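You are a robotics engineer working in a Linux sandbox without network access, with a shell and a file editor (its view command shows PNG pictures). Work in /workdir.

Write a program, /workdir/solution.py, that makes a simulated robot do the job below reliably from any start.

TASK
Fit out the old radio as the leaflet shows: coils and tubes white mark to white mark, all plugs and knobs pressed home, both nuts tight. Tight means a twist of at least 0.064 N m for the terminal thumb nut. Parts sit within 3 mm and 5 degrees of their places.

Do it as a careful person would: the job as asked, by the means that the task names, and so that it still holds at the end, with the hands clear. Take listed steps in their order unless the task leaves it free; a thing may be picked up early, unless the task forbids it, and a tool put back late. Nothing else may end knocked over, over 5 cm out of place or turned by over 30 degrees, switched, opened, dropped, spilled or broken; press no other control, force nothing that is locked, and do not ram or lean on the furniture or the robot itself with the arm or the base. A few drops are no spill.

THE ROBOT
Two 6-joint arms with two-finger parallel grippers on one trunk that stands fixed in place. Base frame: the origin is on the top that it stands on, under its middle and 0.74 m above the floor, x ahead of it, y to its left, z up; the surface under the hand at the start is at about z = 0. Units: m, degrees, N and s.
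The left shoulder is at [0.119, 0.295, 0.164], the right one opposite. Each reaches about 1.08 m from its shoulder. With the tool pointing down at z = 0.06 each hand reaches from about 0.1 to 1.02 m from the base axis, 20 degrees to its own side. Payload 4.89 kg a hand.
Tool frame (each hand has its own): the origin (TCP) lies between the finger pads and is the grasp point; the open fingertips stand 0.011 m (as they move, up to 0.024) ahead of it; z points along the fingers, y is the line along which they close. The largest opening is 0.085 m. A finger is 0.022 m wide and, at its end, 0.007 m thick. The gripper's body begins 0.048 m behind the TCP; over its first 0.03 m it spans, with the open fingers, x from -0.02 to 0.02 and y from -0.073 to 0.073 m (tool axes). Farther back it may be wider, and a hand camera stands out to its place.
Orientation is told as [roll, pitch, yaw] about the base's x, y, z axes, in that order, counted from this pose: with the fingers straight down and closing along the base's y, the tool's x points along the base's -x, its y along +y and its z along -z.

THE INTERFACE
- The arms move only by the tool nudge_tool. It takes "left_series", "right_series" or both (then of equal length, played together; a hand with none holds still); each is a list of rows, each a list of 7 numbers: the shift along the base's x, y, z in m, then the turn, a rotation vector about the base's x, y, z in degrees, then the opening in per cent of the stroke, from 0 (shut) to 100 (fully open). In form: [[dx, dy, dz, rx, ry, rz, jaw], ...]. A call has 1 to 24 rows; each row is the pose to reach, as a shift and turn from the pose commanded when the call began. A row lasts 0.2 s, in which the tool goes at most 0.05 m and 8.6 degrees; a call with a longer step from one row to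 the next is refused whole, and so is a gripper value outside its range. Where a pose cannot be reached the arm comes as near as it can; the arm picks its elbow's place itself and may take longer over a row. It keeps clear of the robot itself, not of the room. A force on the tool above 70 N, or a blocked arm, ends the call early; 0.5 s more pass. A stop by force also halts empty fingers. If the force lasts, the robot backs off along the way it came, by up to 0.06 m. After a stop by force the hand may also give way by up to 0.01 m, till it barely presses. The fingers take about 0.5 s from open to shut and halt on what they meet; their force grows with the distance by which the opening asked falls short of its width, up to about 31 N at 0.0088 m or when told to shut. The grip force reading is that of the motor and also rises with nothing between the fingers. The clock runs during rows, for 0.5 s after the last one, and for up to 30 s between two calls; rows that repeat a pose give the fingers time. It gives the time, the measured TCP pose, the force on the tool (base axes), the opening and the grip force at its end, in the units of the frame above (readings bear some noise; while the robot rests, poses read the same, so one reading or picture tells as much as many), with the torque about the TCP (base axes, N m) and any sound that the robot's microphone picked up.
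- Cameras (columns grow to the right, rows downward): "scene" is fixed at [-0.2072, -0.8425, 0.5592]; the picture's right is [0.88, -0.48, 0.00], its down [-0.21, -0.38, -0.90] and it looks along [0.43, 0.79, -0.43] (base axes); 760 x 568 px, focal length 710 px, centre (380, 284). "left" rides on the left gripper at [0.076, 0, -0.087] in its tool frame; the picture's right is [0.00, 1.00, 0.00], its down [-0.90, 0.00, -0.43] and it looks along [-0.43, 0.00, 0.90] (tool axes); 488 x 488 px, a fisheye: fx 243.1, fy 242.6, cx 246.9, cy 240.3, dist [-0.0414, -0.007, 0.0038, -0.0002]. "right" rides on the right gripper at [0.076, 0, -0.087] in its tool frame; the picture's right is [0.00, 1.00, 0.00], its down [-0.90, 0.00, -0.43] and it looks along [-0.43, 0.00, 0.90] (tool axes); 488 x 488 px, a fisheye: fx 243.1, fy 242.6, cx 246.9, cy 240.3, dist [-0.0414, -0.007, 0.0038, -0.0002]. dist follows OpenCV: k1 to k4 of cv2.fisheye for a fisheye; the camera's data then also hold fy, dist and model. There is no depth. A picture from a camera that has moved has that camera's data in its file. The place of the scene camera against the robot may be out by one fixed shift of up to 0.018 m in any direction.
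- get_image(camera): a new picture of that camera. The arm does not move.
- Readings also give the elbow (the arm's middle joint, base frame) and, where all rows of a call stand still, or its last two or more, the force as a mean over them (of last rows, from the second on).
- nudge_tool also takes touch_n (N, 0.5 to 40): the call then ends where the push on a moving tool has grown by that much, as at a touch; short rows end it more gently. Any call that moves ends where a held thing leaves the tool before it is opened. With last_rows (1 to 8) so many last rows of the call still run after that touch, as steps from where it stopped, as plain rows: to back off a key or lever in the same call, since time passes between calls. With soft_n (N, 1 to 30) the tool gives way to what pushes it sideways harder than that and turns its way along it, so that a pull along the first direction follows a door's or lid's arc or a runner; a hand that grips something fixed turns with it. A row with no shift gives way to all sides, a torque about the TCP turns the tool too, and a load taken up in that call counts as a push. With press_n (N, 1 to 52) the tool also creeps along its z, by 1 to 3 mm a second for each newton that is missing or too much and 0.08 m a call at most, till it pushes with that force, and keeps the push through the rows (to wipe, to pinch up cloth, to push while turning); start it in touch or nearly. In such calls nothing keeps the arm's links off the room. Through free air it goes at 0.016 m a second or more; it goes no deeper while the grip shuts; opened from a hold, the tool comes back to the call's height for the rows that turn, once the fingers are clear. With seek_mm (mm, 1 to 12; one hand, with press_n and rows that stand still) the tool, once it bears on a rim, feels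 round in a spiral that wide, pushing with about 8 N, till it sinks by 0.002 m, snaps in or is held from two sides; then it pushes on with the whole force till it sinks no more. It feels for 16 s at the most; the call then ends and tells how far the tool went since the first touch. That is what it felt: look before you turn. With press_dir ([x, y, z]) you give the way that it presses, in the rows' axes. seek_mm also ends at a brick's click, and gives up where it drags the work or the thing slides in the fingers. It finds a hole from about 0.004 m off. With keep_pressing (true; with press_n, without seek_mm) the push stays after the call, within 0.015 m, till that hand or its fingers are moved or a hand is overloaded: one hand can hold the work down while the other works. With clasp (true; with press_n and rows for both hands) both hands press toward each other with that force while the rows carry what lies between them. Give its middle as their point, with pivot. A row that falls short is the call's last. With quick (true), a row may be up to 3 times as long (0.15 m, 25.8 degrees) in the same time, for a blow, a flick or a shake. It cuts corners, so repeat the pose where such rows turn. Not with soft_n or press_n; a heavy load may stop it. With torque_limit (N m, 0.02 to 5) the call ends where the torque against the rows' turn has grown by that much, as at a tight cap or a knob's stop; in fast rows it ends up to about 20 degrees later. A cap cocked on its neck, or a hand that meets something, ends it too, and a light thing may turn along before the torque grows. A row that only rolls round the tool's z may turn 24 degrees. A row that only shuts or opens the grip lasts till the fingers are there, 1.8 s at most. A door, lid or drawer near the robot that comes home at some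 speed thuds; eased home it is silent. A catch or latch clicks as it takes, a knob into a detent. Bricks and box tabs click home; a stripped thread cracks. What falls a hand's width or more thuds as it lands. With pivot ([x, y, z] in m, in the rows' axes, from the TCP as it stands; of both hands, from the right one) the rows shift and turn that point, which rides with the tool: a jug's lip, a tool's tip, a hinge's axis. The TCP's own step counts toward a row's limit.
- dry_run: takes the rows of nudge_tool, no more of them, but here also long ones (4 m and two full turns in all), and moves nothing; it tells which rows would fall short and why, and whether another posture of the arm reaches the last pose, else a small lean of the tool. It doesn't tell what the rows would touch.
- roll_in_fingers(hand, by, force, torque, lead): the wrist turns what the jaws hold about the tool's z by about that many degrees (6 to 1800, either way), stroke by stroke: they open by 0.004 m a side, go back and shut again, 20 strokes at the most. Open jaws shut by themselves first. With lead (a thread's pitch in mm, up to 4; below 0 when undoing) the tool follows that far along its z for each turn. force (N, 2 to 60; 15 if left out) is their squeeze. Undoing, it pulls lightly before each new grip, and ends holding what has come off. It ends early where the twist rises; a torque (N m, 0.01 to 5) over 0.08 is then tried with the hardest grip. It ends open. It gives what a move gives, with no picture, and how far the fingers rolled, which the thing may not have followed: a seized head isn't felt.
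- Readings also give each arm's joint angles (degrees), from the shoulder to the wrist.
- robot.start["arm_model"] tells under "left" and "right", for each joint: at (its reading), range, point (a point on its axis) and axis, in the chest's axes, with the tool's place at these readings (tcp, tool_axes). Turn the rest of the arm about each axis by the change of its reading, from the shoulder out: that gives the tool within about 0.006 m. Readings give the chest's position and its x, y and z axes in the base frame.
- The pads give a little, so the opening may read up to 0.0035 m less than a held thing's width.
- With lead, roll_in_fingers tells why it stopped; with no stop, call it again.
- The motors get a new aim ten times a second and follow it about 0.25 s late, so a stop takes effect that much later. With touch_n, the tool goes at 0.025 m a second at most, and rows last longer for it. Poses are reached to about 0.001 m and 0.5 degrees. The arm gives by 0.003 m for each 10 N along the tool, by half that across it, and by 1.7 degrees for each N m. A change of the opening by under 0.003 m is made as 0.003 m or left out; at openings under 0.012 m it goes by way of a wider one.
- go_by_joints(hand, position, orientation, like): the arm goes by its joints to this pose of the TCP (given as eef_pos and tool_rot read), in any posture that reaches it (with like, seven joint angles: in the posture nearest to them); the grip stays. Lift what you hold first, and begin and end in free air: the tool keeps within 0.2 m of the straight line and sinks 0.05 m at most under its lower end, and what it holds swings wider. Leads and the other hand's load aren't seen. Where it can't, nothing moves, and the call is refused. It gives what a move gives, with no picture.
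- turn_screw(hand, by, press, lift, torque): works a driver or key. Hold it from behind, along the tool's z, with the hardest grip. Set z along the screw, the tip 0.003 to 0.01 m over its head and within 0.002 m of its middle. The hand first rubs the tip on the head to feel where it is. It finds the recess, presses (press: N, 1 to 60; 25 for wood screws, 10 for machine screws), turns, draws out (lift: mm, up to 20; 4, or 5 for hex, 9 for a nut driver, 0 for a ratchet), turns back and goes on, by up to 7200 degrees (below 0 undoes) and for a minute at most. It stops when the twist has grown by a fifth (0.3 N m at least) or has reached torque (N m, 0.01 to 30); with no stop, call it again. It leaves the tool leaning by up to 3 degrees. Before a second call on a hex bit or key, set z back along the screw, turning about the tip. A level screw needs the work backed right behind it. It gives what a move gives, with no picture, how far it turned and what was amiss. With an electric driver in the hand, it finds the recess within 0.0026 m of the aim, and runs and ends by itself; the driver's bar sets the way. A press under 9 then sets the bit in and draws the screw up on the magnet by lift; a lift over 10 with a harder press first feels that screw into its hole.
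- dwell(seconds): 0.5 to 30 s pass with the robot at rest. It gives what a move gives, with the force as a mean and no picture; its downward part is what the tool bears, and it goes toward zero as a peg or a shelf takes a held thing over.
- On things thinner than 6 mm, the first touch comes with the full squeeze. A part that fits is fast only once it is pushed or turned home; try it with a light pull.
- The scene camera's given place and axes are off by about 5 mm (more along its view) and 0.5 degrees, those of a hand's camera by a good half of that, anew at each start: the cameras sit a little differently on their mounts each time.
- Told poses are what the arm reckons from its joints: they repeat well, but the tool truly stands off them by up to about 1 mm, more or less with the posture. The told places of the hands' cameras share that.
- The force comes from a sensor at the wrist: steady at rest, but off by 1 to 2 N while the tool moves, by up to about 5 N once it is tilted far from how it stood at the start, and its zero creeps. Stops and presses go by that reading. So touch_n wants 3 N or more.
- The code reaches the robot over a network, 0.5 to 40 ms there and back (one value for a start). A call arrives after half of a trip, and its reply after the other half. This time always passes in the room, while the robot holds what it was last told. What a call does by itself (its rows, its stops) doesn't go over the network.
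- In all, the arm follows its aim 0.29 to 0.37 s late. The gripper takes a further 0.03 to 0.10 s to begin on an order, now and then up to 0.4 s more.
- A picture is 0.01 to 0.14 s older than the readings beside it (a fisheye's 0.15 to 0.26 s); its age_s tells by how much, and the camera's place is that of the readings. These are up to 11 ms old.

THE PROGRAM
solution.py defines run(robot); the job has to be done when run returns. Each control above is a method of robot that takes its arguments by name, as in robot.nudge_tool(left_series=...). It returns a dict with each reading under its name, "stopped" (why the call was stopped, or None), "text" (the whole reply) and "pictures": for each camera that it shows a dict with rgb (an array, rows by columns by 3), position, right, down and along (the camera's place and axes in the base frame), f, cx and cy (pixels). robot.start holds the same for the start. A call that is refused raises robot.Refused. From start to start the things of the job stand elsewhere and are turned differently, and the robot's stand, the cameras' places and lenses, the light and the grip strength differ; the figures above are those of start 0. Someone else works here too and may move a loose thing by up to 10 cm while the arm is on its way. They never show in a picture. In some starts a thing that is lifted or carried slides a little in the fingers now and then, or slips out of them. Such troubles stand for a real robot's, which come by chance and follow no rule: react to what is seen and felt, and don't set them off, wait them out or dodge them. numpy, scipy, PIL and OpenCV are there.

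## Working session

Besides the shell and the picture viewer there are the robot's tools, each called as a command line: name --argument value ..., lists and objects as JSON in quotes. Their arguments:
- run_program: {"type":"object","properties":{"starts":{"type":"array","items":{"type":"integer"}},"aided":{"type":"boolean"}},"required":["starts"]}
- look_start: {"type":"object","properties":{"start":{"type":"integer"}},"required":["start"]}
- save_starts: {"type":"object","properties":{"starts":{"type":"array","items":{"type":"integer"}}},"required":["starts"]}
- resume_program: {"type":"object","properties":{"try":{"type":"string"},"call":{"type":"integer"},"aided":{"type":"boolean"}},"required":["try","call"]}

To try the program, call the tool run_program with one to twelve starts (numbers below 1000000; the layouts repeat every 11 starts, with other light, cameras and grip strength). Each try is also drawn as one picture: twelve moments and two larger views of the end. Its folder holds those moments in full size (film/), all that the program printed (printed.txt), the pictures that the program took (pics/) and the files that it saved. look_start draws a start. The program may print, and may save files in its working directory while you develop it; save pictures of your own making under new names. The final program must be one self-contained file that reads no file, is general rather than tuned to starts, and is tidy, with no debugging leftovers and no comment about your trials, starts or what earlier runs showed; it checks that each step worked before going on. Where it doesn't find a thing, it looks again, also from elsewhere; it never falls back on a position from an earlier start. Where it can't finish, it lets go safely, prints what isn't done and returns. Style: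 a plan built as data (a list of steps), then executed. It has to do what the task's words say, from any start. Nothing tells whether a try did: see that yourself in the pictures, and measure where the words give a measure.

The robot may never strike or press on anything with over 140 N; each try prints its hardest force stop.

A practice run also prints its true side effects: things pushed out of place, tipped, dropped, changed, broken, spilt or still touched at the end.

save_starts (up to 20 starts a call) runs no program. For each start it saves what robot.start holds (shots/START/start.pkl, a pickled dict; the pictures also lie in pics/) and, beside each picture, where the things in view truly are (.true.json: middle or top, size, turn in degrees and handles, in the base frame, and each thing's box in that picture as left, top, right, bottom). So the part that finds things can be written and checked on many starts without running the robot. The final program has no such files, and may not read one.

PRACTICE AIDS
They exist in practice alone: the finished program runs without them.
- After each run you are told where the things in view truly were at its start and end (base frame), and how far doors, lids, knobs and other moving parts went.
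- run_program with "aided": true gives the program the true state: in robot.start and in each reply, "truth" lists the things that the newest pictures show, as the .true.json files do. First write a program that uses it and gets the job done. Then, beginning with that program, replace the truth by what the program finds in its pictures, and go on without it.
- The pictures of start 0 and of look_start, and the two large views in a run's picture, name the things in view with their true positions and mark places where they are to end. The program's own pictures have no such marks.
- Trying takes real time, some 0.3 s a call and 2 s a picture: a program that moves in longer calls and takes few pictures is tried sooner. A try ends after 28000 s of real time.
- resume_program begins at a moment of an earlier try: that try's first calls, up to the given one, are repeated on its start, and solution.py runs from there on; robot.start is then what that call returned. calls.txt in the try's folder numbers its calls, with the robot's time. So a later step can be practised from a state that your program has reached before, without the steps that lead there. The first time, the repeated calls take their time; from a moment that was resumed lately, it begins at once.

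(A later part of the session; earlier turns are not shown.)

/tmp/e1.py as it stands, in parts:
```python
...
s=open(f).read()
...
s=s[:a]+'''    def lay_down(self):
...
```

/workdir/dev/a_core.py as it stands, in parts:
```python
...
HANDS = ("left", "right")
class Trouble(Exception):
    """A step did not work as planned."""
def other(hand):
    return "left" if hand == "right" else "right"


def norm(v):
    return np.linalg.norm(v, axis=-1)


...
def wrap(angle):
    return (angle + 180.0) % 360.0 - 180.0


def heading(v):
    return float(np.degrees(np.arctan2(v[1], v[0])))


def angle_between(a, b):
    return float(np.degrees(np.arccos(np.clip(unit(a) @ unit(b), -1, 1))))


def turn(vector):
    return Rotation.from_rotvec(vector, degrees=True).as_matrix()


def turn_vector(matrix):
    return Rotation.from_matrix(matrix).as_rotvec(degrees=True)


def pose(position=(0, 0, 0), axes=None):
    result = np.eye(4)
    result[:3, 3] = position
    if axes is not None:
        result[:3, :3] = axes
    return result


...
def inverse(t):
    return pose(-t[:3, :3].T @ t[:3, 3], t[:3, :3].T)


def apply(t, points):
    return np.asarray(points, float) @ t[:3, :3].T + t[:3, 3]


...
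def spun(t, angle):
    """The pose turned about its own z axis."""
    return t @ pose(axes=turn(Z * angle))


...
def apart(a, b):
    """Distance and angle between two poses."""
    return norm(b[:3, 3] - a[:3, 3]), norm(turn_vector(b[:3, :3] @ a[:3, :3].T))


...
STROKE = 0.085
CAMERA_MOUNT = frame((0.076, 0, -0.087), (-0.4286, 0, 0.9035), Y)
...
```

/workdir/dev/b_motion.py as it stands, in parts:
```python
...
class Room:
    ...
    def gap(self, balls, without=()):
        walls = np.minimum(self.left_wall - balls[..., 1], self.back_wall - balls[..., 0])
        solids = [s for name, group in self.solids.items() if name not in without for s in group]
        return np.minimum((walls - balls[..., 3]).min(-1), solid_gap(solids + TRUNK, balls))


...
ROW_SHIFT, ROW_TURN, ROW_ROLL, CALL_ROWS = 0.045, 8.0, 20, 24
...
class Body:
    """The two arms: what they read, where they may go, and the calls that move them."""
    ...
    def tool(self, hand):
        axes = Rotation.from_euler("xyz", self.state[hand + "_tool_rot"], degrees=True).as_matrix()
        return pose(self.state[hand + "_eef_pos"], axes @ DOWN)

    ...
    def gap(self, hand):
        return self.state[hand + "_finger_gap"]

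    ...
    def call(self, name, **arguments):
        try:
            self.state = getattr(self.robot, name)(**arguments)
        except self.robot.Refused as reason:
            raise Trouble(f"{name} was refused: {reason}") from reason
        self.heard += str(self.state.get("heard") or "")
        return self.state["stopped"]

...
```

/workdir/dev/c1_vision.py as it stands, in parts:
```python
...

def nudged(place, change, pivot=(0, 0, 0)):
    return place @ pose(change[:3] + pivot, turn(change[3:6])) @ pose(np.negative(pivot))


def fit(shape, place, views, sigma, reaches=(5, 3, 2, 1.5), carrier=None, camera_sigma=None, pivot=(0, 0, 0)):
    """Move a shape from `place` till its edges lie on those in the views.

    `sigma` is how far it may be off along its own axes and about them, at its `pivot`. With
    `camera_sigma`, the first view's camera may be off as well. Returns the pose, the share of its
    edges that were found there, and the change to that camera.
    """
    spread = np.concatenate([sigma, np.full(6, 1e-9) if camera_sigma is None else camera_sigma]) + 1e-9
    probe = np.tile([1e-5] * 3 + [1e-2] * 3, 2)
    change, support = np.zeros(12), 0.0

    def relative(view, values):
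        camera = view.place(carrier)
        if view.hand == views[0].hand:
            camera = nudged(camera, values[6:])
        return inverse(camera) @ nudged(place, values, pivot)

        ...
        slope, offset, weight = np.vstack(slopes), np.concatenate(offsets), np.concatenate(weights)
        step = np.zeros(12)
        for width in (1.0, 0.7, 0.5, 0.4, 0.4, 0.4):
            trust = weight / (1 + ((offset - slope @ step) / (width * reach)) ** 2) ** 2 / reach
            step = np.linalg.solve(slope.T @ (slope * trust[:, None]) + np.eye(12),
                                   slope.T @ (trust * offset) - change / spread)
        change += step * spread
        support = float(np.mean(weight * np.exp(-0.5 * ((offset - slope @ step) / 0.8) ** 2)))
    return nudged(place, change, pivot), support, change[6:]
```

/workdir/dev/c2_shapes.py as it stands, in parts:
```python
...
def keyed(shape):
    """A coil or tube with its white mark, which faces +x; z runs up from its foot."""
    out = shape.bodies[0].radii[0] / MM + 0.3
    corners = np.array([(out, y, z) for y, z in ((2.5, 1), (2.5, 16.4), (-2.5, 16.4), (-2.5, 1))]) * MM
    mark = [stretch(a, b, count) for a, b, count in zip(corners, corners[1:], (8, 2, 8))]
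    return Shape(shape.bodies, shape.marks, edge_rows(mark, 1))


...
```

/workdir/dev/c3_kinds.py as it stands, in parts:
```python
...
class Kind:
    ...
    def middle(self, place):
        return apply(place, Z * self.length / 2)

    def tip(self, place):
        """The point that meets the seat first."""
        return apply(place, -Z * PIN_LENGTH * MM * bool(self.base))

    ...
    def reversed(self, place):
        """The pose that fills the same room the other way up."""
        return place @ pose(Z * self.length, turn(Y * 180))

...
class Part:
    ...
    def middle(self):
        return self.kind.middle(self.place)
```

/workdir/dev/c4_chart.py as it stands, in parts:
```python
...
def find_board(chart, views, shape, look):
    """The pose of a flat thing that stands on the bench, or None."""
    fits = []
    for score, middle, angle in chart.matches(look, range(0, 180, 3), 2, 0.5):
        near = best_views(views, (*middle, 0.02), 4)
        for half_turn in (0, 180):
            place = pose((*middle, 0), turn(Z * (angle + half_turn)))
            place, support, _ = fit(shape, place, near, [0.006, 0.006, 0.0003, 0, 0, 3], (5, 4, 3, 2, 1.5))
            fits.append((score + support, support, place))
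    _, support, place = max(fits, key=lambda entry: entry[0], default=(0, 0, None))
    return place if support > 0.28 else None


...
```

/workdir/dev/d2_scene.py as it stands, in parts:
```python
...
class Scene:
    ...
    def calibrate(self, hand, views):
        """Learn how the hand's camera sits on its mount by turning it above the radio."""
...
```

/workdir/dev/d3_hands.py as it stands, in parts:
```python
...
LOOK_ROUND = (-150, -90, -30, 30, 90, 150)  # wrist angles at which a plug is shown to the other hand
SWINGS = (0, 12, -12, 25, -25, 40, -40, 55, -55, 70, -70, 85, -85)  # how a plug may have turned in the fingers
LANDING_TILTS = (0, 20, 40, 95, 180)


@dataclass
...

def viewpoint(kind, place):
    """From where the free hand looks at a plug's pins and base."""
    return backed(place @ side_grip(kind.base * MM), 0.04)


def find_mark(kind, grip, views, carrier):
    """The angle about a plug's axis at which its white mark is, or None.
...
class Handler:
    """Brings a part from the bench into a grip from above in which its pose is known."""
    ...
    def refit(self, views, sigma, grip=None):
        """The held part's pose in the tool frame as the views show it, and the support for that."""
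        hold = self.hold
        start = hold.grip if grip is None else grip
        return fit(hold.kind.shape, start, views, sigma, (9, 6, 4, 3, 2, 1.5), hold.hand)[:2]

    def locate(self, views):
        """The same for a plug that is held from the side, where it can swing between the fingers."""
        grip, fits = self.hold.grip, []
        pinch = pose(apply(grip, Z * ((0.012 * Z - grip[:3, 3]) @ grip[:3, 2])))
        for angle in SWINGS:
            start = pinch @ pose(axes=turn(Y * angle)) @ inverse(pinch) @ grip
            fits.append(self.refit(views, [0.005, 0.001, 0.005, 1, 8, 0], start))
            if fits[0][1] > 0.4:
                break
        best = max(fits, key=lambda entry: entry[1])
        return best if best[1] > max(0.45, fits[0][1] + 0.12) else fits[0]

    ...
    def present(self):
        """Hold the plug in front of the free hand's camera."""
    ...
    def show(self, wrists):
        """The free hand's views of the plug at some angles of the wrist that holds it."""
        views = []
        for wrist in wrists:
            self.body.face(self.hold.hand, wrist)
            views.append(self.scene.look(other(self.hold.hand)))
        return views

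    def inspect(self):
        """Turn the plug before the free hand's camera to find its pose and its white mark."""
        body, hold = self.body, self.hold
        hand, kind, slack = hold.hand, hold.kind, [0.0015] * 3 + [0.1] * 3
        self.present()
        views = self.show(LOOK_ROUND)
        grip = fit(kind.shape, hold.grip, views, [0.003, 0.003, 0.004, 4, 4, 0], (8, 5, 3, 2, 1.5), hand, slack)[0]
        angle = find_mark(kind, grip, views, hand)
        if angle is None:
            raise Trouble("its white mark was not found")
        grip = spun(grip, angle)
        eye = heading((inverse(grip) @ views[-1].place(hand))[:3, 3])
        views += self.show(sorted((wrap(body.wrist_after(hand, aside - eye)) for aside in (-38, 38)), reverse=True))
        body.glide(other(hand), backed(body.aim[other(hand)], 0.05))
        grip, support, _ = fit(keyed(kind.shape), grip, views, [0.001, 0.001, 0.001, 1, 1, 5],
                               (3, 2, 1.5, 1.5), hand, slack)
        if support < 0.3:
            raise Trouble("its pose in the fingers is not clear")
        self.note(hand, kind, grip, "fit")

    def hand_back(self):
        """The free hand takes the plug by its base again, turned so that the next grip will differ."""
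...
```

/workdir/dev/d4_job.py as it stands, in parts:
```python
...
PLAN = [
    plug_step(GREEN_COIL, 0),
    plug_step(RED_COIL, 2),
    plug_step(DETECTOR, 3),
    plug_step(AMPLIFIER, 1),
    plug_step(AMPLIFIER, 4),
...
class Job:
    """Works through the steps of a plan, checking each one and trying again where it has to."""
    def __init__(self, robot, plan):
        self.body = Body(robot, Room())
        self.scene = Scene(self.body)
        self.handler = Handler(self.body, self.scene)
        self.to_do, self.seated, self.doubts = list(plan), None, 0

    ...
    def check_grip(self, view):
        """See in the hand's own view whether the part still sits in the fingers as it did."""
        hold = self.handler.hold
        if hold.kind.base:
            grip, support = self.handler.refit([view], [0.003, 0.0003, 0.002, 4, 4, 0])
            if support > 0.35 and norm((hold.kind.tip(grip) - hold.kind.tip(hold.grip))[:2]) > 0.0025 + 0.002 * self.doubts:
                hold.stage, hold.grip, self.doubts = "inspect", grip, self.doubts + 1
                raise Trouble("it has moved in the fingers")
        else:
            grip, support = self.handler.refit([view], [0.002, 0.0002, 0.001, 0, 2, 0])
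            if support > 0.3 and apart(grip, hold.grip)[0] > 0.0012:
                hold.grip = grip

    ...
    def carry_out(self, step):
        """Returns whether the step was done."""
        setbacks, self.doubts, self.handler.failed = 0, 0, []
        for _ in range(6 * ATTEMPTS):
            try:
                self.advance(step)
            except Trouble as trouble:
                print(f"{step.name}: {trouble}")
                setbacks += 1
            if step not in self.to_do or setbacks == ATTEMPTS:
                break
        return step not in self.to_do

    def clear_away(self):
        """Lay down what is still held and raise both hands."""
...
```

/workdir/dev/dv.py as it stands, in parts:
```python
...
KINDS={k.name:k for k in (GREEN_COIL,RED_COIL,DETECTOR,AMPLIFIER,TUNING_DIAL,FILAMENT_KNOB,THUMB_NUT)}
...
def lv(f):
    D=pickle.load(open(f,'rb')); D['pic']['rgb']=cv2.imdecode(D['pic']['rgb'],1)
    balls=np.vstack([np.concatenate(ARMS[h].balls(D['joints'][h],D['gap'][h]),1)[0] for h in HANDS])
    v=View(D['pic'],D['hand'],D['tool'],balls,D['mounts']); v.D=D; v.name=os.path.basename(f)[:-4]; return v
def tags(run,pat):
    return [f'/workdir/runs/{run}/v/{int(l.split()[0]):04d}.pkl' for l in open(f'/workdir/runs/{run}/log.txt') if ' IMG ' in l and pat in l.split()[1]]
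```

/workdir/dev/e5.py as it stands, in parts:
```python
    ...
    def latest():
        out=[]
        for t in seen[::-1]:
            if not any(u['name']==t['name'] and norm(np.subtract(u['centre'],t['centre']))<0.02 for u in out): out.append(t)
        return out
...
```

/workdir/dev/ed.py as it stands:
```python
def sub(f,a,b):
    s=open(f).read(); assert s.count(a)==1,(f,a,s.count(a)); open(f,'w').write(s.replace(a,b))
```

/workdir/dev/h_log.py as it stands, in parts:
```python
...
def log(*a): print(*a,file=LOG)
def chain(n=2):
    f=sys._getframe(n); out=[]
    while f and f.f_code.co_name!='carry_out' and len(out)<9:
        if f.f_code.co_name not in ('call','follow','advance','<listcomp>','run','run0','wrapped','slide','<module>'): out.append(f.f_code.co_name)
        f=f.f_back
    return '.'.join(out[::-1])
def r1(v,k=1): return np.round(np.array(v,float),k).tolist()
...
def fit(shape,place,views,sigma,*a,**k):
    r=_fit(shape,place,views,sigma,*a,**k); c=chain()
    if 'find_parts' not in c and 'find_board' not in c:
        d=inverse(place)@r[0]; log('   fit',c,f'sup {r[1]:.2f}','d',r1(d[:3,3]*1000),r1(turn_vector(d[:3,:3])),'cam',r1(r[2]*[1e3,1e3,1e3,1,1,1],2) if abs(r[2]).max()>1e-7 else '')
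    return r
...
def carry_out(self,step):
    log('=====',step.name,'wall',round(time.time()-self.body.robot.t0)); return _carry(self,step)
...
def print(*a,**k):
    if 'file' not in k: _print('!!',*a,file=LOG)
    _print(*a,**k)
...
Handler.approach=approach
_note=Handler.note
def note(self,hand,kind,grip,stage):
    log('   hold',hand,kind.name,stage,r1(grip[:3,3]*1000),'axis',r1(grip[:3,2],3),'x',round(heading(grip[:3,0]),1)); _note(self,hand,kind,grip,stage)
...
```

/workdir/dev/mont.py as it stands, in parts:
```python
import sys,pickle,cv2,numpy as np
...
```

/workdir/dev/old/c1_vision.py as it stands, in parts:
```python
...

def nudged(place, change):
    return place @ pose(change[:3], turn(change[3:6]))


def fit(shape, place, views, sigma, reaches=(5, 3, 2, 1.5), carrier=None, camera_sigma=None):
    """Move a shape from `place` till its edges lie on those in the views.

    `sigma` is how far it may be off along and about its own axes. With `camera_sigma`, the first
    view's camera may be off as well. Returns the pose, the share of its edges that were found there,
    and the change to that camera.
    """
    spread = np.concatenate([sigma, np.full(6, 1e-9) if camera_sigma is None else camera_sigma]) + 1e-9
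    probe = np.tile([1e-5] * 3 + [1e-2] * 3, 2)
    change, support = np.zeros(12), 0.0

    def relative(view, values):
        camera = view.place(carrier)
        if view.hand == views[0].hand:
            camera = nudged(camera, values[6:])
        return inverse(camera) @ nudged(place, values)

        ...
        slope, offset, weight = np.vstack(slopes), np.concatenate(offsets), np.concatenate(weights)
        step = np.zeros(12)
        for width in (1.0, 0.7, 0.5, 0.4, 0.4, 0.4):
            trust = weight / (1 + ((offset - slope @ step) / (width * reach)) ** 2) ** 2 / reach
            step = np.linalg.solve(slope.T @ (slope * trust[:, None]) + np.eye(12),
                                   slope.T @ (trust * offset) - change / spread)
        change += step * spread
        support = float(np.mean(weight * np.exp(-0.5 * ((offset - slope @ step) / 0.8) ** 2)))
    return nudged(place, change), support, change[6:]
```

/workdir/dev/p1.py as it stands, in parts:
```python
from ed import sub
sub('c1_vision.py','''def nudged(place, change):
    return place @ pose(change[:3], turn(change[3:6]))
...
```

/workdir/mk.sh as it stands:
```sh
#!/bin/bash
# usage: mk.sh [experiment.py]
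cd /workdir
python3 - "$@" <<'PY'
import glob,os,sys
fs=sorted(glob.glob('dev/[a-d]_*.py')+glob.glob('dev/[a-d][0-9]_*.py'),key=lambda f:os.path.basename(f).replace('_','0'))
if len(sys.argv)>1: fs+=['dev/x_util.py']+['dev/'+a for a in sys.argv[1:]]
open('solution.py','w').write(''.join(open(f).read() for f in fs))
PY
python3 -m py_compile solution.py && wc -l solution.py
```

```bash
cd /workdir/dev; cp old/c1_vision.py /tmp/c1old.py; cat > p2.py <<'E'
from ed import sub
def back(f,a,b): sub(f,b,a)
back('c1_vision.py','''def nudged(place, change):
    return place @ pose(change[:3], turn(change[3:6]))
''','''def nudged(place, change, pivot=(0, 0, 0)):
    return place @ pose(change[:3] + pivot, turn(change[3:6])) @ pose(np.negative(pivot))
''')
back('c1_vision.py','carrier=None, camera_sigma=None):','carrier=None, camera_sigma=None, pivot=(0, 0, 0)):')
back('c1_vision.py','''    `sigma` is how far it may be off along and about its own axes. With `camera_sigma`, the first
    view's camera may be off as well. Returns the pose, the share of its edges that were found there,
    and the change to that camera.
''','''    `sigma` is how far it may be off along its own axes and about them, at its `pivot`. With
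    `camera_sigma`, the first view's camera may be off as well. Returns the pose, the share of its
    edges that were found there, and the change to that camera.
''')
back('c1_vision.py','inverse(camera) @ nudged(place, values)','inverse(camera) @ nudged(place, values, pivot)')
back('c1_vision.py','return nudged(place, change), support','return nudged(place, change, pivot), support')
E
PYTHONPATH=. python3 p2.py
cat > s11.py <<'E'
from dv import *
slack=[0.0015]*3+[0.1]*3
for run in sorted(glob.glob('/workdir/runs/016_start3[369]')+glob.glob('/workdir/runs/016_start41')+glob.glob('/workdir/runs/017_*')):
    fs=tags(os.path.basename(run),'inspect.show'); groups=[]
    for f in fs:
        n=int(f[-8:-4])
        if groups and n-groups[-1][-1][0]<=4 and len(groups[-1])<8: groups[-1].append((n,f))
        else: groups.append([(n,f)])
    for g in groups:
        if len(g)<8: continue
        vs=[lv(f) for _,f in g]; hand,kn,grip,_=vs[0].D['hold']; k=KINDS[kn]
        for i in range(2): grip,s0,_=fit(k.shape,grip,vs[:6],[0.003,0.003,0.004,4,4,0],(8,5,3,2,1.5),hand,slack)
        a=find_mark(k,grip,vs[:6],hand)
        if a is None: print('no mark',run,g[0][0]); continue
        grip=spun(grip,a)
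        F=[fit(keyed(k.shape),grip,vs[-c:],[0.003,0.003,0.003,3,3,5],(8,5,3,2,1.5,1.5),hand,slack) for c in (8,5,3,2)]
        print(os.path.basename(run)[4:],g[0][0],kn[:5],' '.join(f'{f[1]:.2f}' for f in F),*[((k.tip(f[0])-k.tip(F[0][0]))*1000).round(1) for f in F[1:]],[round(wrap(heading(f[0][:3,0])-heading(F[0][0][:3,0])),1) for f in F[1:]],flush=True)
E
python3 s11.py
```

```text
start33 76 green 0.67 0.68 0.72 0.72 [ 0.  -0.  -0.1] [0.4 0.1 0. ] [0.4 0.2 0. ] [-0.4, 0.1, 0.1]
start33 136 red c 0.73 0.70 0.68 0.75 [ 0. -0. -0.] [-0.6  2.7 -0.4] [-2.3  2.9 -0.2] [0.0, 0.1, -0.1]
start33 207 detec 0.72 0.74 0.76 0.76 [ 0.1  0.1 -0. ] [ 0.   0.2 -0.1] [-0.2 -0.1 -0.2] [0.1, 0.5, 0.6]
start33 267 ampli 0.65 0.67 0.73 0.73 [-0.1 -0.3  0.1] [-0.1 -0.4  0.2] [-0.1 -0.4  0.2] [-0.2, -0.2, 0.0]
start33 326 ampli 0.51 0.66 0.68 0.71 [-0. -0. -0.] [0.1 0.  0.2] [0.1 0.  0.2] [-0.0, 0.1, 0.9]
start33 357 ampli 0.66 0.69 0.71 0.70 [-0.  -0.1  0.1] [ 0.1 -0.3  0.3] [ 0.1 -0.4  0.3] [-0.4, -0.2, 0.1]
start33 420 ampli 0.65 0.66 0.68 0.67 [-0.  -0.2 -0.1] [ 0.2 -0.3  0. ] [ 0.2 -0.3  0.1] [-0.6, -0.2, 0.4]
start36 75 green 0.59 0.59 0.58 0.57 [ 0.  -0.3  0.2] [-0.2  0.   0.5] [-0.1 -0.2  0.6] [0.3, -0.6, 0.8]
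start36 136 red c 0.59 0.63 0.67 0.67 [-0.4 -0.1 -0.2] [-0.7  0.1 -0.1] [-0.4  0.2 -0.1] [0.5, 0.5, 0.2]
start36 197 detec 0.56 0.57 0.62 0.60 [-0.1 -0.2 -0.1] [-0.  -0.1  0. ] [0.1 0.1 0.2] [0.7, 0.5, 1.0]
start36 258 ampli 0.61 0.62 0.64 0.63 [-0.2 -0.2  0.1] [-0.2 -0.2  0.5] [-0.1 -0.1  0.6] [-0.4, -0.2, -0.1]
start36 320 ampli 0.62 0.64 0.68 0.67 [-0.1 -0.2  0. ] [-0.1 -0.   0.3] [-0.1 -0.   0.5] [-0.0, 0.3, 0.5]
start36 383 ampli 0.67 0.66 0.64 0.65 [-0.1  0.1 -0.1] [-0.2  0.   0.1] [-0.1 -0.3  0.4] [0.0, 0.1, 0.1]
start39 123 green 0.58 0.58 0.58 0.61 [-0.1 -0.1  0.1] [0.  0.1 0.2] [-0.1 -0.3  0.3] [-0.2, 0.4, 0.7]
start39 185 red c 0.57 0.59 0.62 0.61 [-0.4  0.2 -0.1] [-0.5  0.4 -0.1] [-0.2  0.4 -0.2] [-0.5, -0.8, -1.2]
start39 247 detec 0.70 0.71 0.71 0.71 [-0.   0.2 -0.1] [0.  0.3 0. ] [-0.1 -0.2 -0. ] [-0.4, -0.4, -0.3]
start39 307 ampli 0.56 0.57 0.60 0.59 [-0.1 -0.2  0. ] [-0.  -0.2  0.4] [ 0.1 -0.1  0.5] [-0.1, 0.4, 1.3]
start39 370 ampli 0.47 0.58 0.62 0.62 [ 0.3  0.3 -0.1] [-0.2  0.3  0.4] [ 0.3 -0.1  0.4] [-0.2, 0.7, 0.9]
start39 437 ampli 0.48 0.58 0.59 0.56 [-0.1 -0.  -0.1] [-0.7 -0.4  0.4] [-0.2 -0.8  0.9] [0.3, -0.7, -0.6]
start41 75 green 0.64 0.66 0.70 0.70 [-0.3 -0.2  0. ] [-0.5 -0.3  0.1] [-0.7 -0.2  0.2] [0.1, 0.5, 0.6]
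start41 137 red c 0.67 0.68 0.72 0.70 [-0.1 -0.1 -0.1] [-0.5 -0.3 -0.1] [-0.5 -0.3 -0.1] [-0.1, -0.3, -0.1]
start41 202 detec 0.59 0.63 0.66 0.68 [ 0.1 -0.4 -0.1] [-0.5 -0.1  0. ] [-0.5 -0.1 -0. ] [-0.5, -0.8, 0.7]
start41 264 ampli 0.57 0.58 0.62 0.63 [ 0.2 -0.3 -0.1] [ 0.2 -0.6 -0.1] [ 0.1 -0.4  0.1] [-1.5, -1.4, -0.3]
start41 326 ampli 0.59 0.60 0.65 0.66 [ 0.4 -0.4  0.2] [ 0.2 -0.3  0.3] [-0.1 -0.2  0.4] [-0.8, -0.3, 0.4]
start41 387 ampli 0.60 0.59 0.65 0.66 [ 0.2 -0.2  0.3] [ 0.3 -0.4  0.3] [-0.1 -0.   0.3] [-0.1, 0.1, 0.7]
start44 73 ampli 0.53 0.69 0.72 0.73 [ 0.  -0.3  0.1] [ 0.3 -0.5  0.2] [ 0.3 -0.1  0.3] [1.1, 1.1, 1.9]
start44 103 ampli 0.43 0.71 0.75 0.73 [ 2.8 -1.6  3.3] [ 2.9 -1.7  3.3] [ 2.9 -1.7  3.4] [0.2, 0.5, 1.0]
start44 145 ampli 0.68 0.69 0.74 0.74 [-0.  -0.2 -0. ] [ 0.  -0.3  0.1] [-0.1 -0.3  0.1] [-0.6, -0.1, 0.5]
no mark /workdir/runs/017_start44 191
start44 267 ampli 0.56 0.54 0.54 0.71 [-0.1  0.2  0.2] [-1.6  0.2  0.4] [-2.8 -3.6  0.5] [0.5, 1.4, 2.2]
start44 347 ampli 0.71 0.73 0.72 0.74 [-0.1 -0.1  0.1] [-0.2 -0.1  0. ] [-0.3 -0.4  0.1] [-0.0, 0.3, 0.3]
start44 391 ampli 0.73 0.75 0.77 0.78 [-0.  -0.1  0. ] [-0.  -0.1  0.1] [-0.1 -0.4  0.1] [0.0, 0.6, 0.4]
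start45 73 green 0.61 0.56 0.67 0.68 [-0.4  0.6  0. ] [-1.8  2.7 -0.7] [-2.2  2.3 -0.7] [0.8, -0.3, 0.2]
start45 136 ampli 0.67 0.69 0.74 0.72 [ 0.  -0.2  0. ] [ 0.2 -0.5  0.3] [ 0.2 -0.4  0.4] [-0.3, 0.0, 0.4]
start45 197 detec 0.63 0.64 0.63 0.65 [ 0.1 -0.1 -0.2] [ 0.  -0.2 -0.1] [ 0.   0.  -0.1] [0.3, 0.4, 0.5]
start46 74 ampli 0.63 0.65 0.68 0.67 [-0.2 -0.1 -0. ] [ 0.  -0.4  0.4] [ 0.1 -0.3  0.5] [-0.8, -0.4, 0.1]
start46 149 detec 0.60 0.60 0.61 0.63 [-0.  -0.2  0. ] [ 0.  -0.2  0. ] [-0.1 -0.3  0.1] [0.1, 0.1, -0.0]
start46 209 ampli 0.58 0.55 0.61 0.57 [-0.1  0.2  0.1] [-1.9 -2.6  0.2] [-2.3 -2.8  0.1] [-0.6, -0.2, 0.1]
start46 240 ampli 0.62 0.63 0.65 0.66 [-0.1 -0.1  0.1] [-0.  -0.3  0.5] [-0.  -0.3  0.7] [-1.2, -0.0, -0.4]
start49 73 ampli 0.64 0.67 0.69 0.71 [ 0.  -0.3 -0. ] [ 0.  -0.6  0.3] [ 0.1 -0.6  0.2] [-0.5, -0.5, -0.1]
start50 72 red c 0.75 0.76 0.78 0.78 [-0.1  0.   0. ] [ 0.  -0.   0.1] [ 0.1 -0.   0.1] [0.2, 0.4, 0.0]
start50 133 ampli 0.64 0.65 0.70 0.70 [-0.  -0.1 -0. ] [-0.2 -0.3  0. ] [-0.3 -0.3 -0. ] [-0.2, -0.2, 0.6]
start52 72 ampli 0.55 0.54 0.60 0.60 [-0.  -0.2 -0.2] [-1.5 -3.6  0.2] [-1.2 -3.7  0.2] [-0.6, 1.1, 2.5]
start52 103 ampli 0.54 0.62 0.64 0.61 [-0.1 -0.2 -0. ] [-0.2 -0.1  0.1] [ 0.2 -0.3  0.5] [-0.2, -0.1, 0.9]
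start53 72 ampli 0.63 0.65 0.69 0.69 [-0.1 -0.2 -0.1] [ 0.1 -0.3  0.2] [ 0.2 -0.1  0.3] [-0.6, -0.3, 0.3]
start53 131 ampli 0.66 0.68 0.71 0.71 [-0.1 -0.2 -0.1] [-0.1 -0.5 -0. ] [-0.  -0.5  0.1] [-0.6, -0.4, 0.1]
start54 72 green 0.72 0.73 0.74 0.74 [-0.1  0.1 -0. ] [-0.2  0.   0. ] [-0.1  0.   0.1] [-0.1, -0.1, -0.2]
start54 139 detec 0.72 0.74 0.73 0.75 [ 0.  -0.1  0.1] [-0.1 -0.2  0.1] [ 0.1 -0.   0.1] [-0.5, -0.1, 0.3]
```

```bash
cd /workdir/dev; cat > p3.py <<'E'
from ed import sub
f='d3_hands.py'
sub(f,'''def viewpoint(kind, place):''','''def swung(grip, vector):
    """The pose of a held plug after it has turned about the spot where the fingers pinch it."""
    pinch = pose(apply(grip, Z * ((0.012 * Z - grip[:3, 3]) @ grip[:3, 2])))
    return pinch @ pose(axes=turn(vector)) @ inverse(pinch) @ grip


def viewpoint(kind, place):''')
sub(f,'''        grip, fits = self.hold.grip, []
        pinch = pose(apply(grip, Z * ((0.012 * Z - grip[:3, 3]) @ grip[:3, 2])))
        for angle in SWINGS:
            start = pinch @ pose(axes=turn(Y * angle)) @ inverse(pinch) @ grip
            fits.append(self.refit(views, [0.005, 0.001, 0.005, 1, 8, 0], start))
''','''        fits = []
        for angle in SWINGS:
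            fits.append(self.refit(views, [0.005, 0.001, 0.005, 1, 8, 0], swung(self.hold.grip, Y * angle)))
''')
sub(f,'''        """Turn the plug before the free hand's camera to find its pose and its white mark."""
        body, hold = self.body, self.hold
        hand, kind, slack = hold.hand, hold.kind, [0.0015] * 3 + [0.1] * 3
        self.present()
        views = self.show(LOOK_ROUND)
        grip = fit(kind.shape, hold.grip, views, [0.003, 0.003, 0.004, 4, 4, 0], (8, 5, 3, 2, 1.5), hand, slack)[0]
        angle = find_mark(kind, grip, views, hand)
''','''        """Turn the plug before the free hand's camera to find its pose and its white mark.

        If it slides meanwhile, only the last two views count.
        """
        body, hold = self.body, self.hold
        hand, kind, fits = hold.hand, hold.kind, []

        def fitted(shape, start, views):
            sigma, slack = [0.003] * 3 + [4, 4, 5], [0.0015] * 3 + [0.1] * 3
            return fit(shape, start, views, sigma, (8, 5, 3, 2, 1.5, 1.5), hand, slack)[:2]

        self.present()
        views = self.show(LOOK_ROUND)
        for angle in SWINGS[:5]:
            fits.append(fitted(kind.shape, swung(hold.grip, Y * angle), views))
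            if fits[-1][1] > 0.5:
                break
        grip = max(fits, key=lambda entry: entry[1])[0]
        angle = find_mark(kind, grip, views, hand)
''')
sub(f,'''        grip, support, _ = fit(keyed(kind.shape), grip, views, [0.001, 0.001, 0.001, 1, 1, 5],
                               (3, 2, 1.5, 1.5), hand, slack)
''','''        whole, latest = (fitted(keyed(kind.shape), grip, some) for some in (views, views[-2:]))
        grip, support = latest if norm(kind.tip(latest[0]) - kind.tip(whole[0])) > 0.0013 else whole
''')
f='d4_job.py'
sub(f,'''        """See in the hand's own view whether the part still sits in the fingers as it did."""
        hold = self.handler.hold
        if hold.kind.base:
            grip, support = self.handler.refit([view], [0.003, 0.0003, 0.002, 4, 4, 0])
            if support > 0.35 and norm((hold.kind.tip(grip) - hold.kind.tip(hold.grip))[:2]) > 0.0025 + 0.002 * self.doubts:
                hold.stage, hold.grip, self.doubts = "inspect", grip, self.doubts + 1
                raise Trouble("it has moved in the fingers")
''','''        """See in the hand's own view whether the part has slid in the fingers, and allow for it."""
        hold = self.handler.hold
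        if hold.kind.base:
            grip, support = self.handler.refit([view], [0.003] * 3 + [4, 4, 0])
            tip, sight = hold.kind.tip(hold.grip), hold.kind.tip(grip) - CAMERA_MOUNT[:3, 3]
            slip = hold.kind.tip(grip) + sight * (tip[2] - hold.kind.tip(grip)[2]) / sight[2] - tip
            if support > 0.48 and norm(slip) > 0.002:
                hold.grip = swung(hold.grip, np.degrees(np.cross(Z, slip) / (tip[2] - PINCH)))
''')
sub(f,'self.to_do, self.seated, self.doubts = list(plan), None, 0','self.to_do, self.seated = list(plan), None')
sub(f,'setbacks, self.doubts, self.handler.failed = 0, 0, []','setbacks, self.handler.failed = 0, []')
f='d3_hands.py'
sub(f,'((0.012 * Z - grip[:3, 3])','((PINCH * Z - grip[:3, 3])')
sub(f,'LANDING_TILTS = (0, 20, 40, 95, 180)\n','LANDING_TILTS = (0, 20, 40, 95, 180)\nPINCH = 0.012  # how far ahead of the TCP the pads bear\n')
E
PYTHONPATH=. python3 p3.py; cat t_job.py fake.py; cd ..; ./mk.sh
```

```text
from fake import *
import dv,fake
G=dv.__dict__
SC=pickle.load(open('SC.pkl','rb')); KN={k.name:k for k in KINDS.values()}
class F2(Fake):
    def nudge_tool(s,**kw):
        if 'press_n' in kw: s.st['heard']='snap'
        else: s.st['heard']=None
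        r=Fake.nudge_tool(s,**kw); r['text']=''; s.calls=getattr(s,'calls',0)+1; return r
    def roll_in_fingers(s,**kw):
        s.t+=160; r=dict(s.st); s.rolls=getattr(s,'rolls',0)+1; k=s.rolls%5; r['fingers rolled']=720 if 0<k<4 else 3; r['stopped']=None if 0<k<4 else 'the twist at the wrist rose to the torque asked for'; return r
def go(n,seed=0,verbose=False):
    rng=np.random.default_rng(seed); rb=F2(n); job=Job(rb,PLAN); sc=job.scene; b=job.body; H=job.handler; D=SC[n]
    def survey(wanted):
        sc.watch(SURVEY[:2]); sc.room.left_wall=D['wall'][0]; v=sc.watch(SURVEY[2:])
        sc.room.left_wall,sc.room.back_wall=D['wall']; sc.room.solids['leaflet']=moved(LEAFLET,D['leaflet']@inverse(LEAFLET[0].place)); sc.set_radio(D['radio']); sc.room.solids['holder']=moved(HOLDER.bodies,D['holder'])
        for h in reversed(HANDS): sc.calibrate(h,[])
        for k,p in D['loose']: sc.add(Part(KN[k],p))
        sc.surveyed=True; print('   survey views',len(v)+2,round(rb.t))
    sc.survey=survey; sc.look=lambda h:type('V',(),{'place':lambda s,c,T={k:b.tool(k) for k in HANDS}:inverse(T[c])@T[h]@CAMERA_MOUNT})(); sc.past_fitted=lambda v:v; sc.confirm=lambda p,v:True; sc.refit_radio=lambda v:True
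    G['fit']=lambda shape,place,*a,**k:(place,0.9,np.zeros(6)); G['find_mark']=lambda *a:float(rng.uniform(0,360)); G['best_views']=lambda *a:[]
    def shut(hand,width): rb.width[hand]=width; b.grip(hand,0); return True
    H.shut=shut; og=b.grip
    def grip(hand,gap):
        if gap>0: rb.width[hand]=0
        og(hand,gap)
    b.grip=grip; ofeel=b.feel
    def feel(hand,target,force=6,speed=0.025):
        if force==4 and speed==0.008: b.slide(hand,shifted(target,0.005*Z)); return 0.005
        return ofeel(hand,target,force,speed)
    b.feel=feel; oa=H.approach; log=[]
    def approach(g): log.append(f'{g.part.kind.name[:3]}:{g.hand[0]}{"" if g.direct else "*"}t{angle_between(g.tool[:3,2],-Z):.0f}w{g.width*1000:.0f}'); return oa(g)
    H.approach=approach
    t0=time.time()
    for step in PLAN:
        if not job.carry_out(step): break
    job.clear_away()
    print(n,'left',len(job.to_do),'sim',round(rb.t),'calls',rb.calls,'cpu',round(time.time()-t0),*log,flush=True)
if __name__=='__main__':
    for n in map(int,sys.argv[2:]): go(n,int(sys.argv[1]))
from dv import *
import json,re
KINDS={'green radio coil':GREEN_COIL,'red radio coil':RED_COIL,'detector tube':DETECTOR,'amplifier tube':AMPLIFIER,'tuning dial':TUNING_DIAL,'filament knob':FILAMENT_KNOB,'terminal thumb nut':THUMB_NUT}
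class Fake:
    class Refused(Exception): pass
    def __init__(s,n):
        s.start=pickle.load(open(f'/workdir/shots/{n}/start.pkl','rb')); s.arms={h:Arm(h,s.start) for h in HANDS}; s.t=0; s.st=dict(s.start); s.log=[]
        s.T={h:pose(s.start[h+'_eef_pos'],Rotation.from_euler('xyz',s.start[h+'_tool_rot'],degrees=True).as_matrix()@DOWN) for h in HANDS}; s.width={h:0 for h in HANDS}
    def nudge_tool(s,**kw):
        for h in HANDS:
            rows=kw.get(h+'_series')
            if not rows: continue
            assert len(rows)<=24
            base=prev=s.T[h]
            for r in rows:
                T=pose(base[:3,3]+r[:3],turn(r[3:6])@base[:3,:3]); d,a=apart(prev,T)
                rollonly=d<1e-3 and angle_between(prev[:3,2],T[:3,2])<0.2
                assert d<=0.05 and a<=(24 if rollonly else 8.6),(d,a)
                q=s.arms[h].solve(T); assert q is not None
                prev=T; s.t+=max(0.2,d/0.025 if 'touch_n' in kw else 0)
            s.T[h]=T; s.st[h+'_eef_pos']=T[:3,3].tolist(); s.st[h+'_tool_rot']=Rotation.from_matrix(T[:3,:3]@DOWN).as_euler('xyz',degrees=True).tolist()
            s.st[h+'_joint angles']=np.insert(q,2,0).tolist(); s.st[h+'_finger_gap']=max(r[6]/100*0.085,s.width[h])
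        s.t+=0.5; s.st['time_s']=s.t; s.st['stopped']=None; return dict(s.st)
def truth(n):
    T={}
    for f in glob.glob(f'/workdir/shots/{n}/pics/*.true.json'):
        for t in json.load(open(f))['things']: T[t['name'],tuple(t['centre'])]=t
    return list(T.values())
exec(open('/workdir/dev/x_truth.py').read())
2270 solution.py
```

```bash
cd /workdir/dev; cat > p4.py <<'E'
from ed import sub
sub('d4_job.py','''            tip, sight = hold.kind.tip(hold.grip), hold.kind.tip(grip) - CAMERA_MOUNT[:3, 3]
            slip = hold.kind.tip(grip) + sight * (tip[2] - hold.kind.tip(grip)[2]) / sight[2] - tip
''','''            eye, tip = CAMERA_MOUNT[:3, 3], hold.kind.tip(hold.grip)
            sight = hold.kind.tip(grip) - eye
            slip = eye + sight * (tip - eye)[2] / sight[2] - tip
''')
E
PYTHONPATH=. python3 p4.py; timeout 550 python3 t_job.py 1 0 1 2 3 2>&1 | cut -c1-300
```

```text
Traceback (most recent call last):
  File "/workdir/dev/t_job.py", line 40, in <module>
    for n in map(int,sys.argv[2:]): go(n,int(sys.argv[1]))
                                    ~~^^^^^^^^^^^^^^^^^^^^
  File "/workdir/dev/t_job.py", line 36, in go
    if not job.carry_out(step): break
           ~~~~~~~~~~~~~^^^^^^
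  File "<string>", line 2237, in carry_out
  File "<string>", line 2219, in advance
  File "/workdir/dev/t_job.py", line 17, in survey
    for h in reversed(HANDS): sc.calibrate(h,[])
                              ~~~~~~~~~~~~^^^^^^
  File "<string>", line 1538, in calibrate
AttributeError: 'V' object has no attribute 'tools'
```

```bash
cd /workdir/dev; python3 - <<'E'
from ed import sub
sub('t_job.py',"        for h in reversed(HANDS): sc.calibrate(h,[])\n","")
sub('t_job.py',"    b.feel=feel;","    b.held_down=lambda *a:False; b.feel=feel;")
E
timeout 550 python3 t_job.py 1 0 1 2 3 2>&1 | cut -c1-300
```

```text
   survey views 8 19
The green coil has slipped out of the left hand.
Traceback (most recent call last):
  File "/workdir/dev/t_job.py", line 39, in <module>
    for n in map(int,sys.argv[2:]): go(n,int(sys.argv[1]))
                                    ~~^^^^^^^^^^^^^^^^^^^^
  File "/workdir/dev/t_job.py", line 35, in go
    if not job.carry_out(step): break
           ~~~~~~~~~~~~~^^^^^^
  File "<string>", line 2237, in carry_out
  File "<string>", line 2226, in advance
  File "<string>", line 2064, in fetch
  File "<string>", line 1812, in pick
  File "<string>", line 1801, in choose
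  File "<string>", line 1621, in search
  File "<string>", line 1600, in find_fallen
  File "<string>", line 1579, in evidence
  File "<string>", line 1579, in <genexpr>
AttributeError: 'V' object has no attribute 'behind'
```

```bash
cd /workdir/dev; python3 - <<'E'
from ed import sub
sub('fake.py',"s.width[h])\n","s.width[h]); s.st[h+'_grip_force']=30.0*(s.width[h]>0)\n")
E
timeout 570 python3 t_job.py 1 0 1 2 3 2>&1 | cut -c1-300
```

```text
   survey views 8 19
0 left 0 sim 2085 calls 299 cpu 8 gre:lt2w32 red:lt2w32 det:rt15w30 amp:lt2w30 amp:lt2w30 amp:rt15w30 tun:rt0w34 tun:rt0w34 fil:rt0w24 thu:rt0w18 thu:rt0w18
   survey views 8 17
1 left 0 sim 2119 calls 318 cpu 8 gre:lt2w32 red:lt2w14 det:rt2w30 amp:lt2w30 amp:lt22w30 amp:lt18w30 tun:rt0w34 tun:r*t15w34 tun:lt0w34 fil:rt0w24 thu:rt0w18 thu:lt0w18
   survey views 8 21
2 left 0 sim 2120 calls 317 cpu 13 gre:lt2w32 red:lt2w32 det:l*t30w23 det:lt2w30 amp:lt2w30 amp:lt2w30 amp:rt15w30 tun:rt0w34 tun:lt0w34 fil:lt0w24 thu:rt0w18 thu:lt0w18
   survey views 8 17
3 left 0 sim 2130 calls 318 cpu 13 gre:lt2w32 red:lt2w32 det:lt2w30 amp:lt2w30 amp:lt2w30 amp:rt2w30 tun:rt0w34 tun:lt0w34 fil:rt0w24 thu:rt0w18 thu:r*t28w18 thu:lt0w18
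```

```bash
cd /workdir/dev; cat > e10.py <<'E'

import random
def run0(robot):
    job=Job(robot,PLAN); b,sc,H=job.body,job.scene,job.handler
    rnd=random.Random(int(abs(robot.start['left_eef_pos'][0])*1e4)+int(robot.start['pictures']['scene']['rgb'].sum()))
    flag={'n':-1}; ofollow=Body.follow
    def follow(self,hand,poses,**opt):
        if H.hold and H.hold.hand==hand and len(poses)>2 and not opt and not self.gap(other(hand))<0.04 and apart(poses[0],poses[-1])!=(0,0):
            flag['n']-=1
            if flag['n']==0:
                poses=poses[:CALL_ROWS]; k=rnd.randrange(1,len(poses)); base=self.aim[hand]; rows=[]
                for i,t in enumerate(poses[:k+1]+[poses[k]]*3):
                    rows.append([float(v) for v in (*(t[:3,3]-base[:3,3]),*turn_vector(t[:3,:3]@base[:3,:3].T),0 if i<k else min(100,100*(self.gap(hand)+0.02)/STROKE))])
                self.call('nudge_tool',**{hand+'_series':rows}); self.aim[hand]=self.tool(hand); self.jaw[hand]=self.gap(hand)
                raise Trouble('DROP at '+str(self.tool(hand)[:3,3].round(2)))
        return ofollow(self,hand,poses,**opt)
    Body.follow=follow
    for st in PLAN:
        flag['n']=rnd.randrange(1,13 if st.kind.base else 4) if rnd.random()<0.55 else -1
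        if not job.carry_out(st):
            print('GAVE UP',st.name); flag['n']=-1; job.clear_away(); job.seated=None
    job.clear_away()
E
python3 - <<'E'
from ed import sub
sub('h_log.py',"_note=Handler.note\n",'''_judge=judge_fallen
def judge_fallen(kind,place,evidence,solids):
    m,p=_judge(kind,place,evidence,solids); c=chain()
    if m>0.6 or 'examine' in c: log('   judge',c[-30:],kind.name,f'{m:.2f}',r1(kind.middle(p)*1000),'tilt',round(angle_between(p[:3,2],Z)),'truth',[(r1(np.array(t['centre'])*1000),t['tilt']) for t in STATE['job'].body.robot.truth or [] if norm(np.array(t['centre'])-kind.middle(p))<0.02 and t['name'][-4:]==kind.name[-4:]][:1])
    return m,p
_note=Handler.note
''')
sub('h_log.py',"if 'find_parts' not in c and 'find_board' not in c:","if 'find_parts' not in c and 'find_board' not in c and 'judge_fallen' not in c:")
E
cd ..; ./mk.sh h_log.py e10.py
```

```text
2410 solution.py
```

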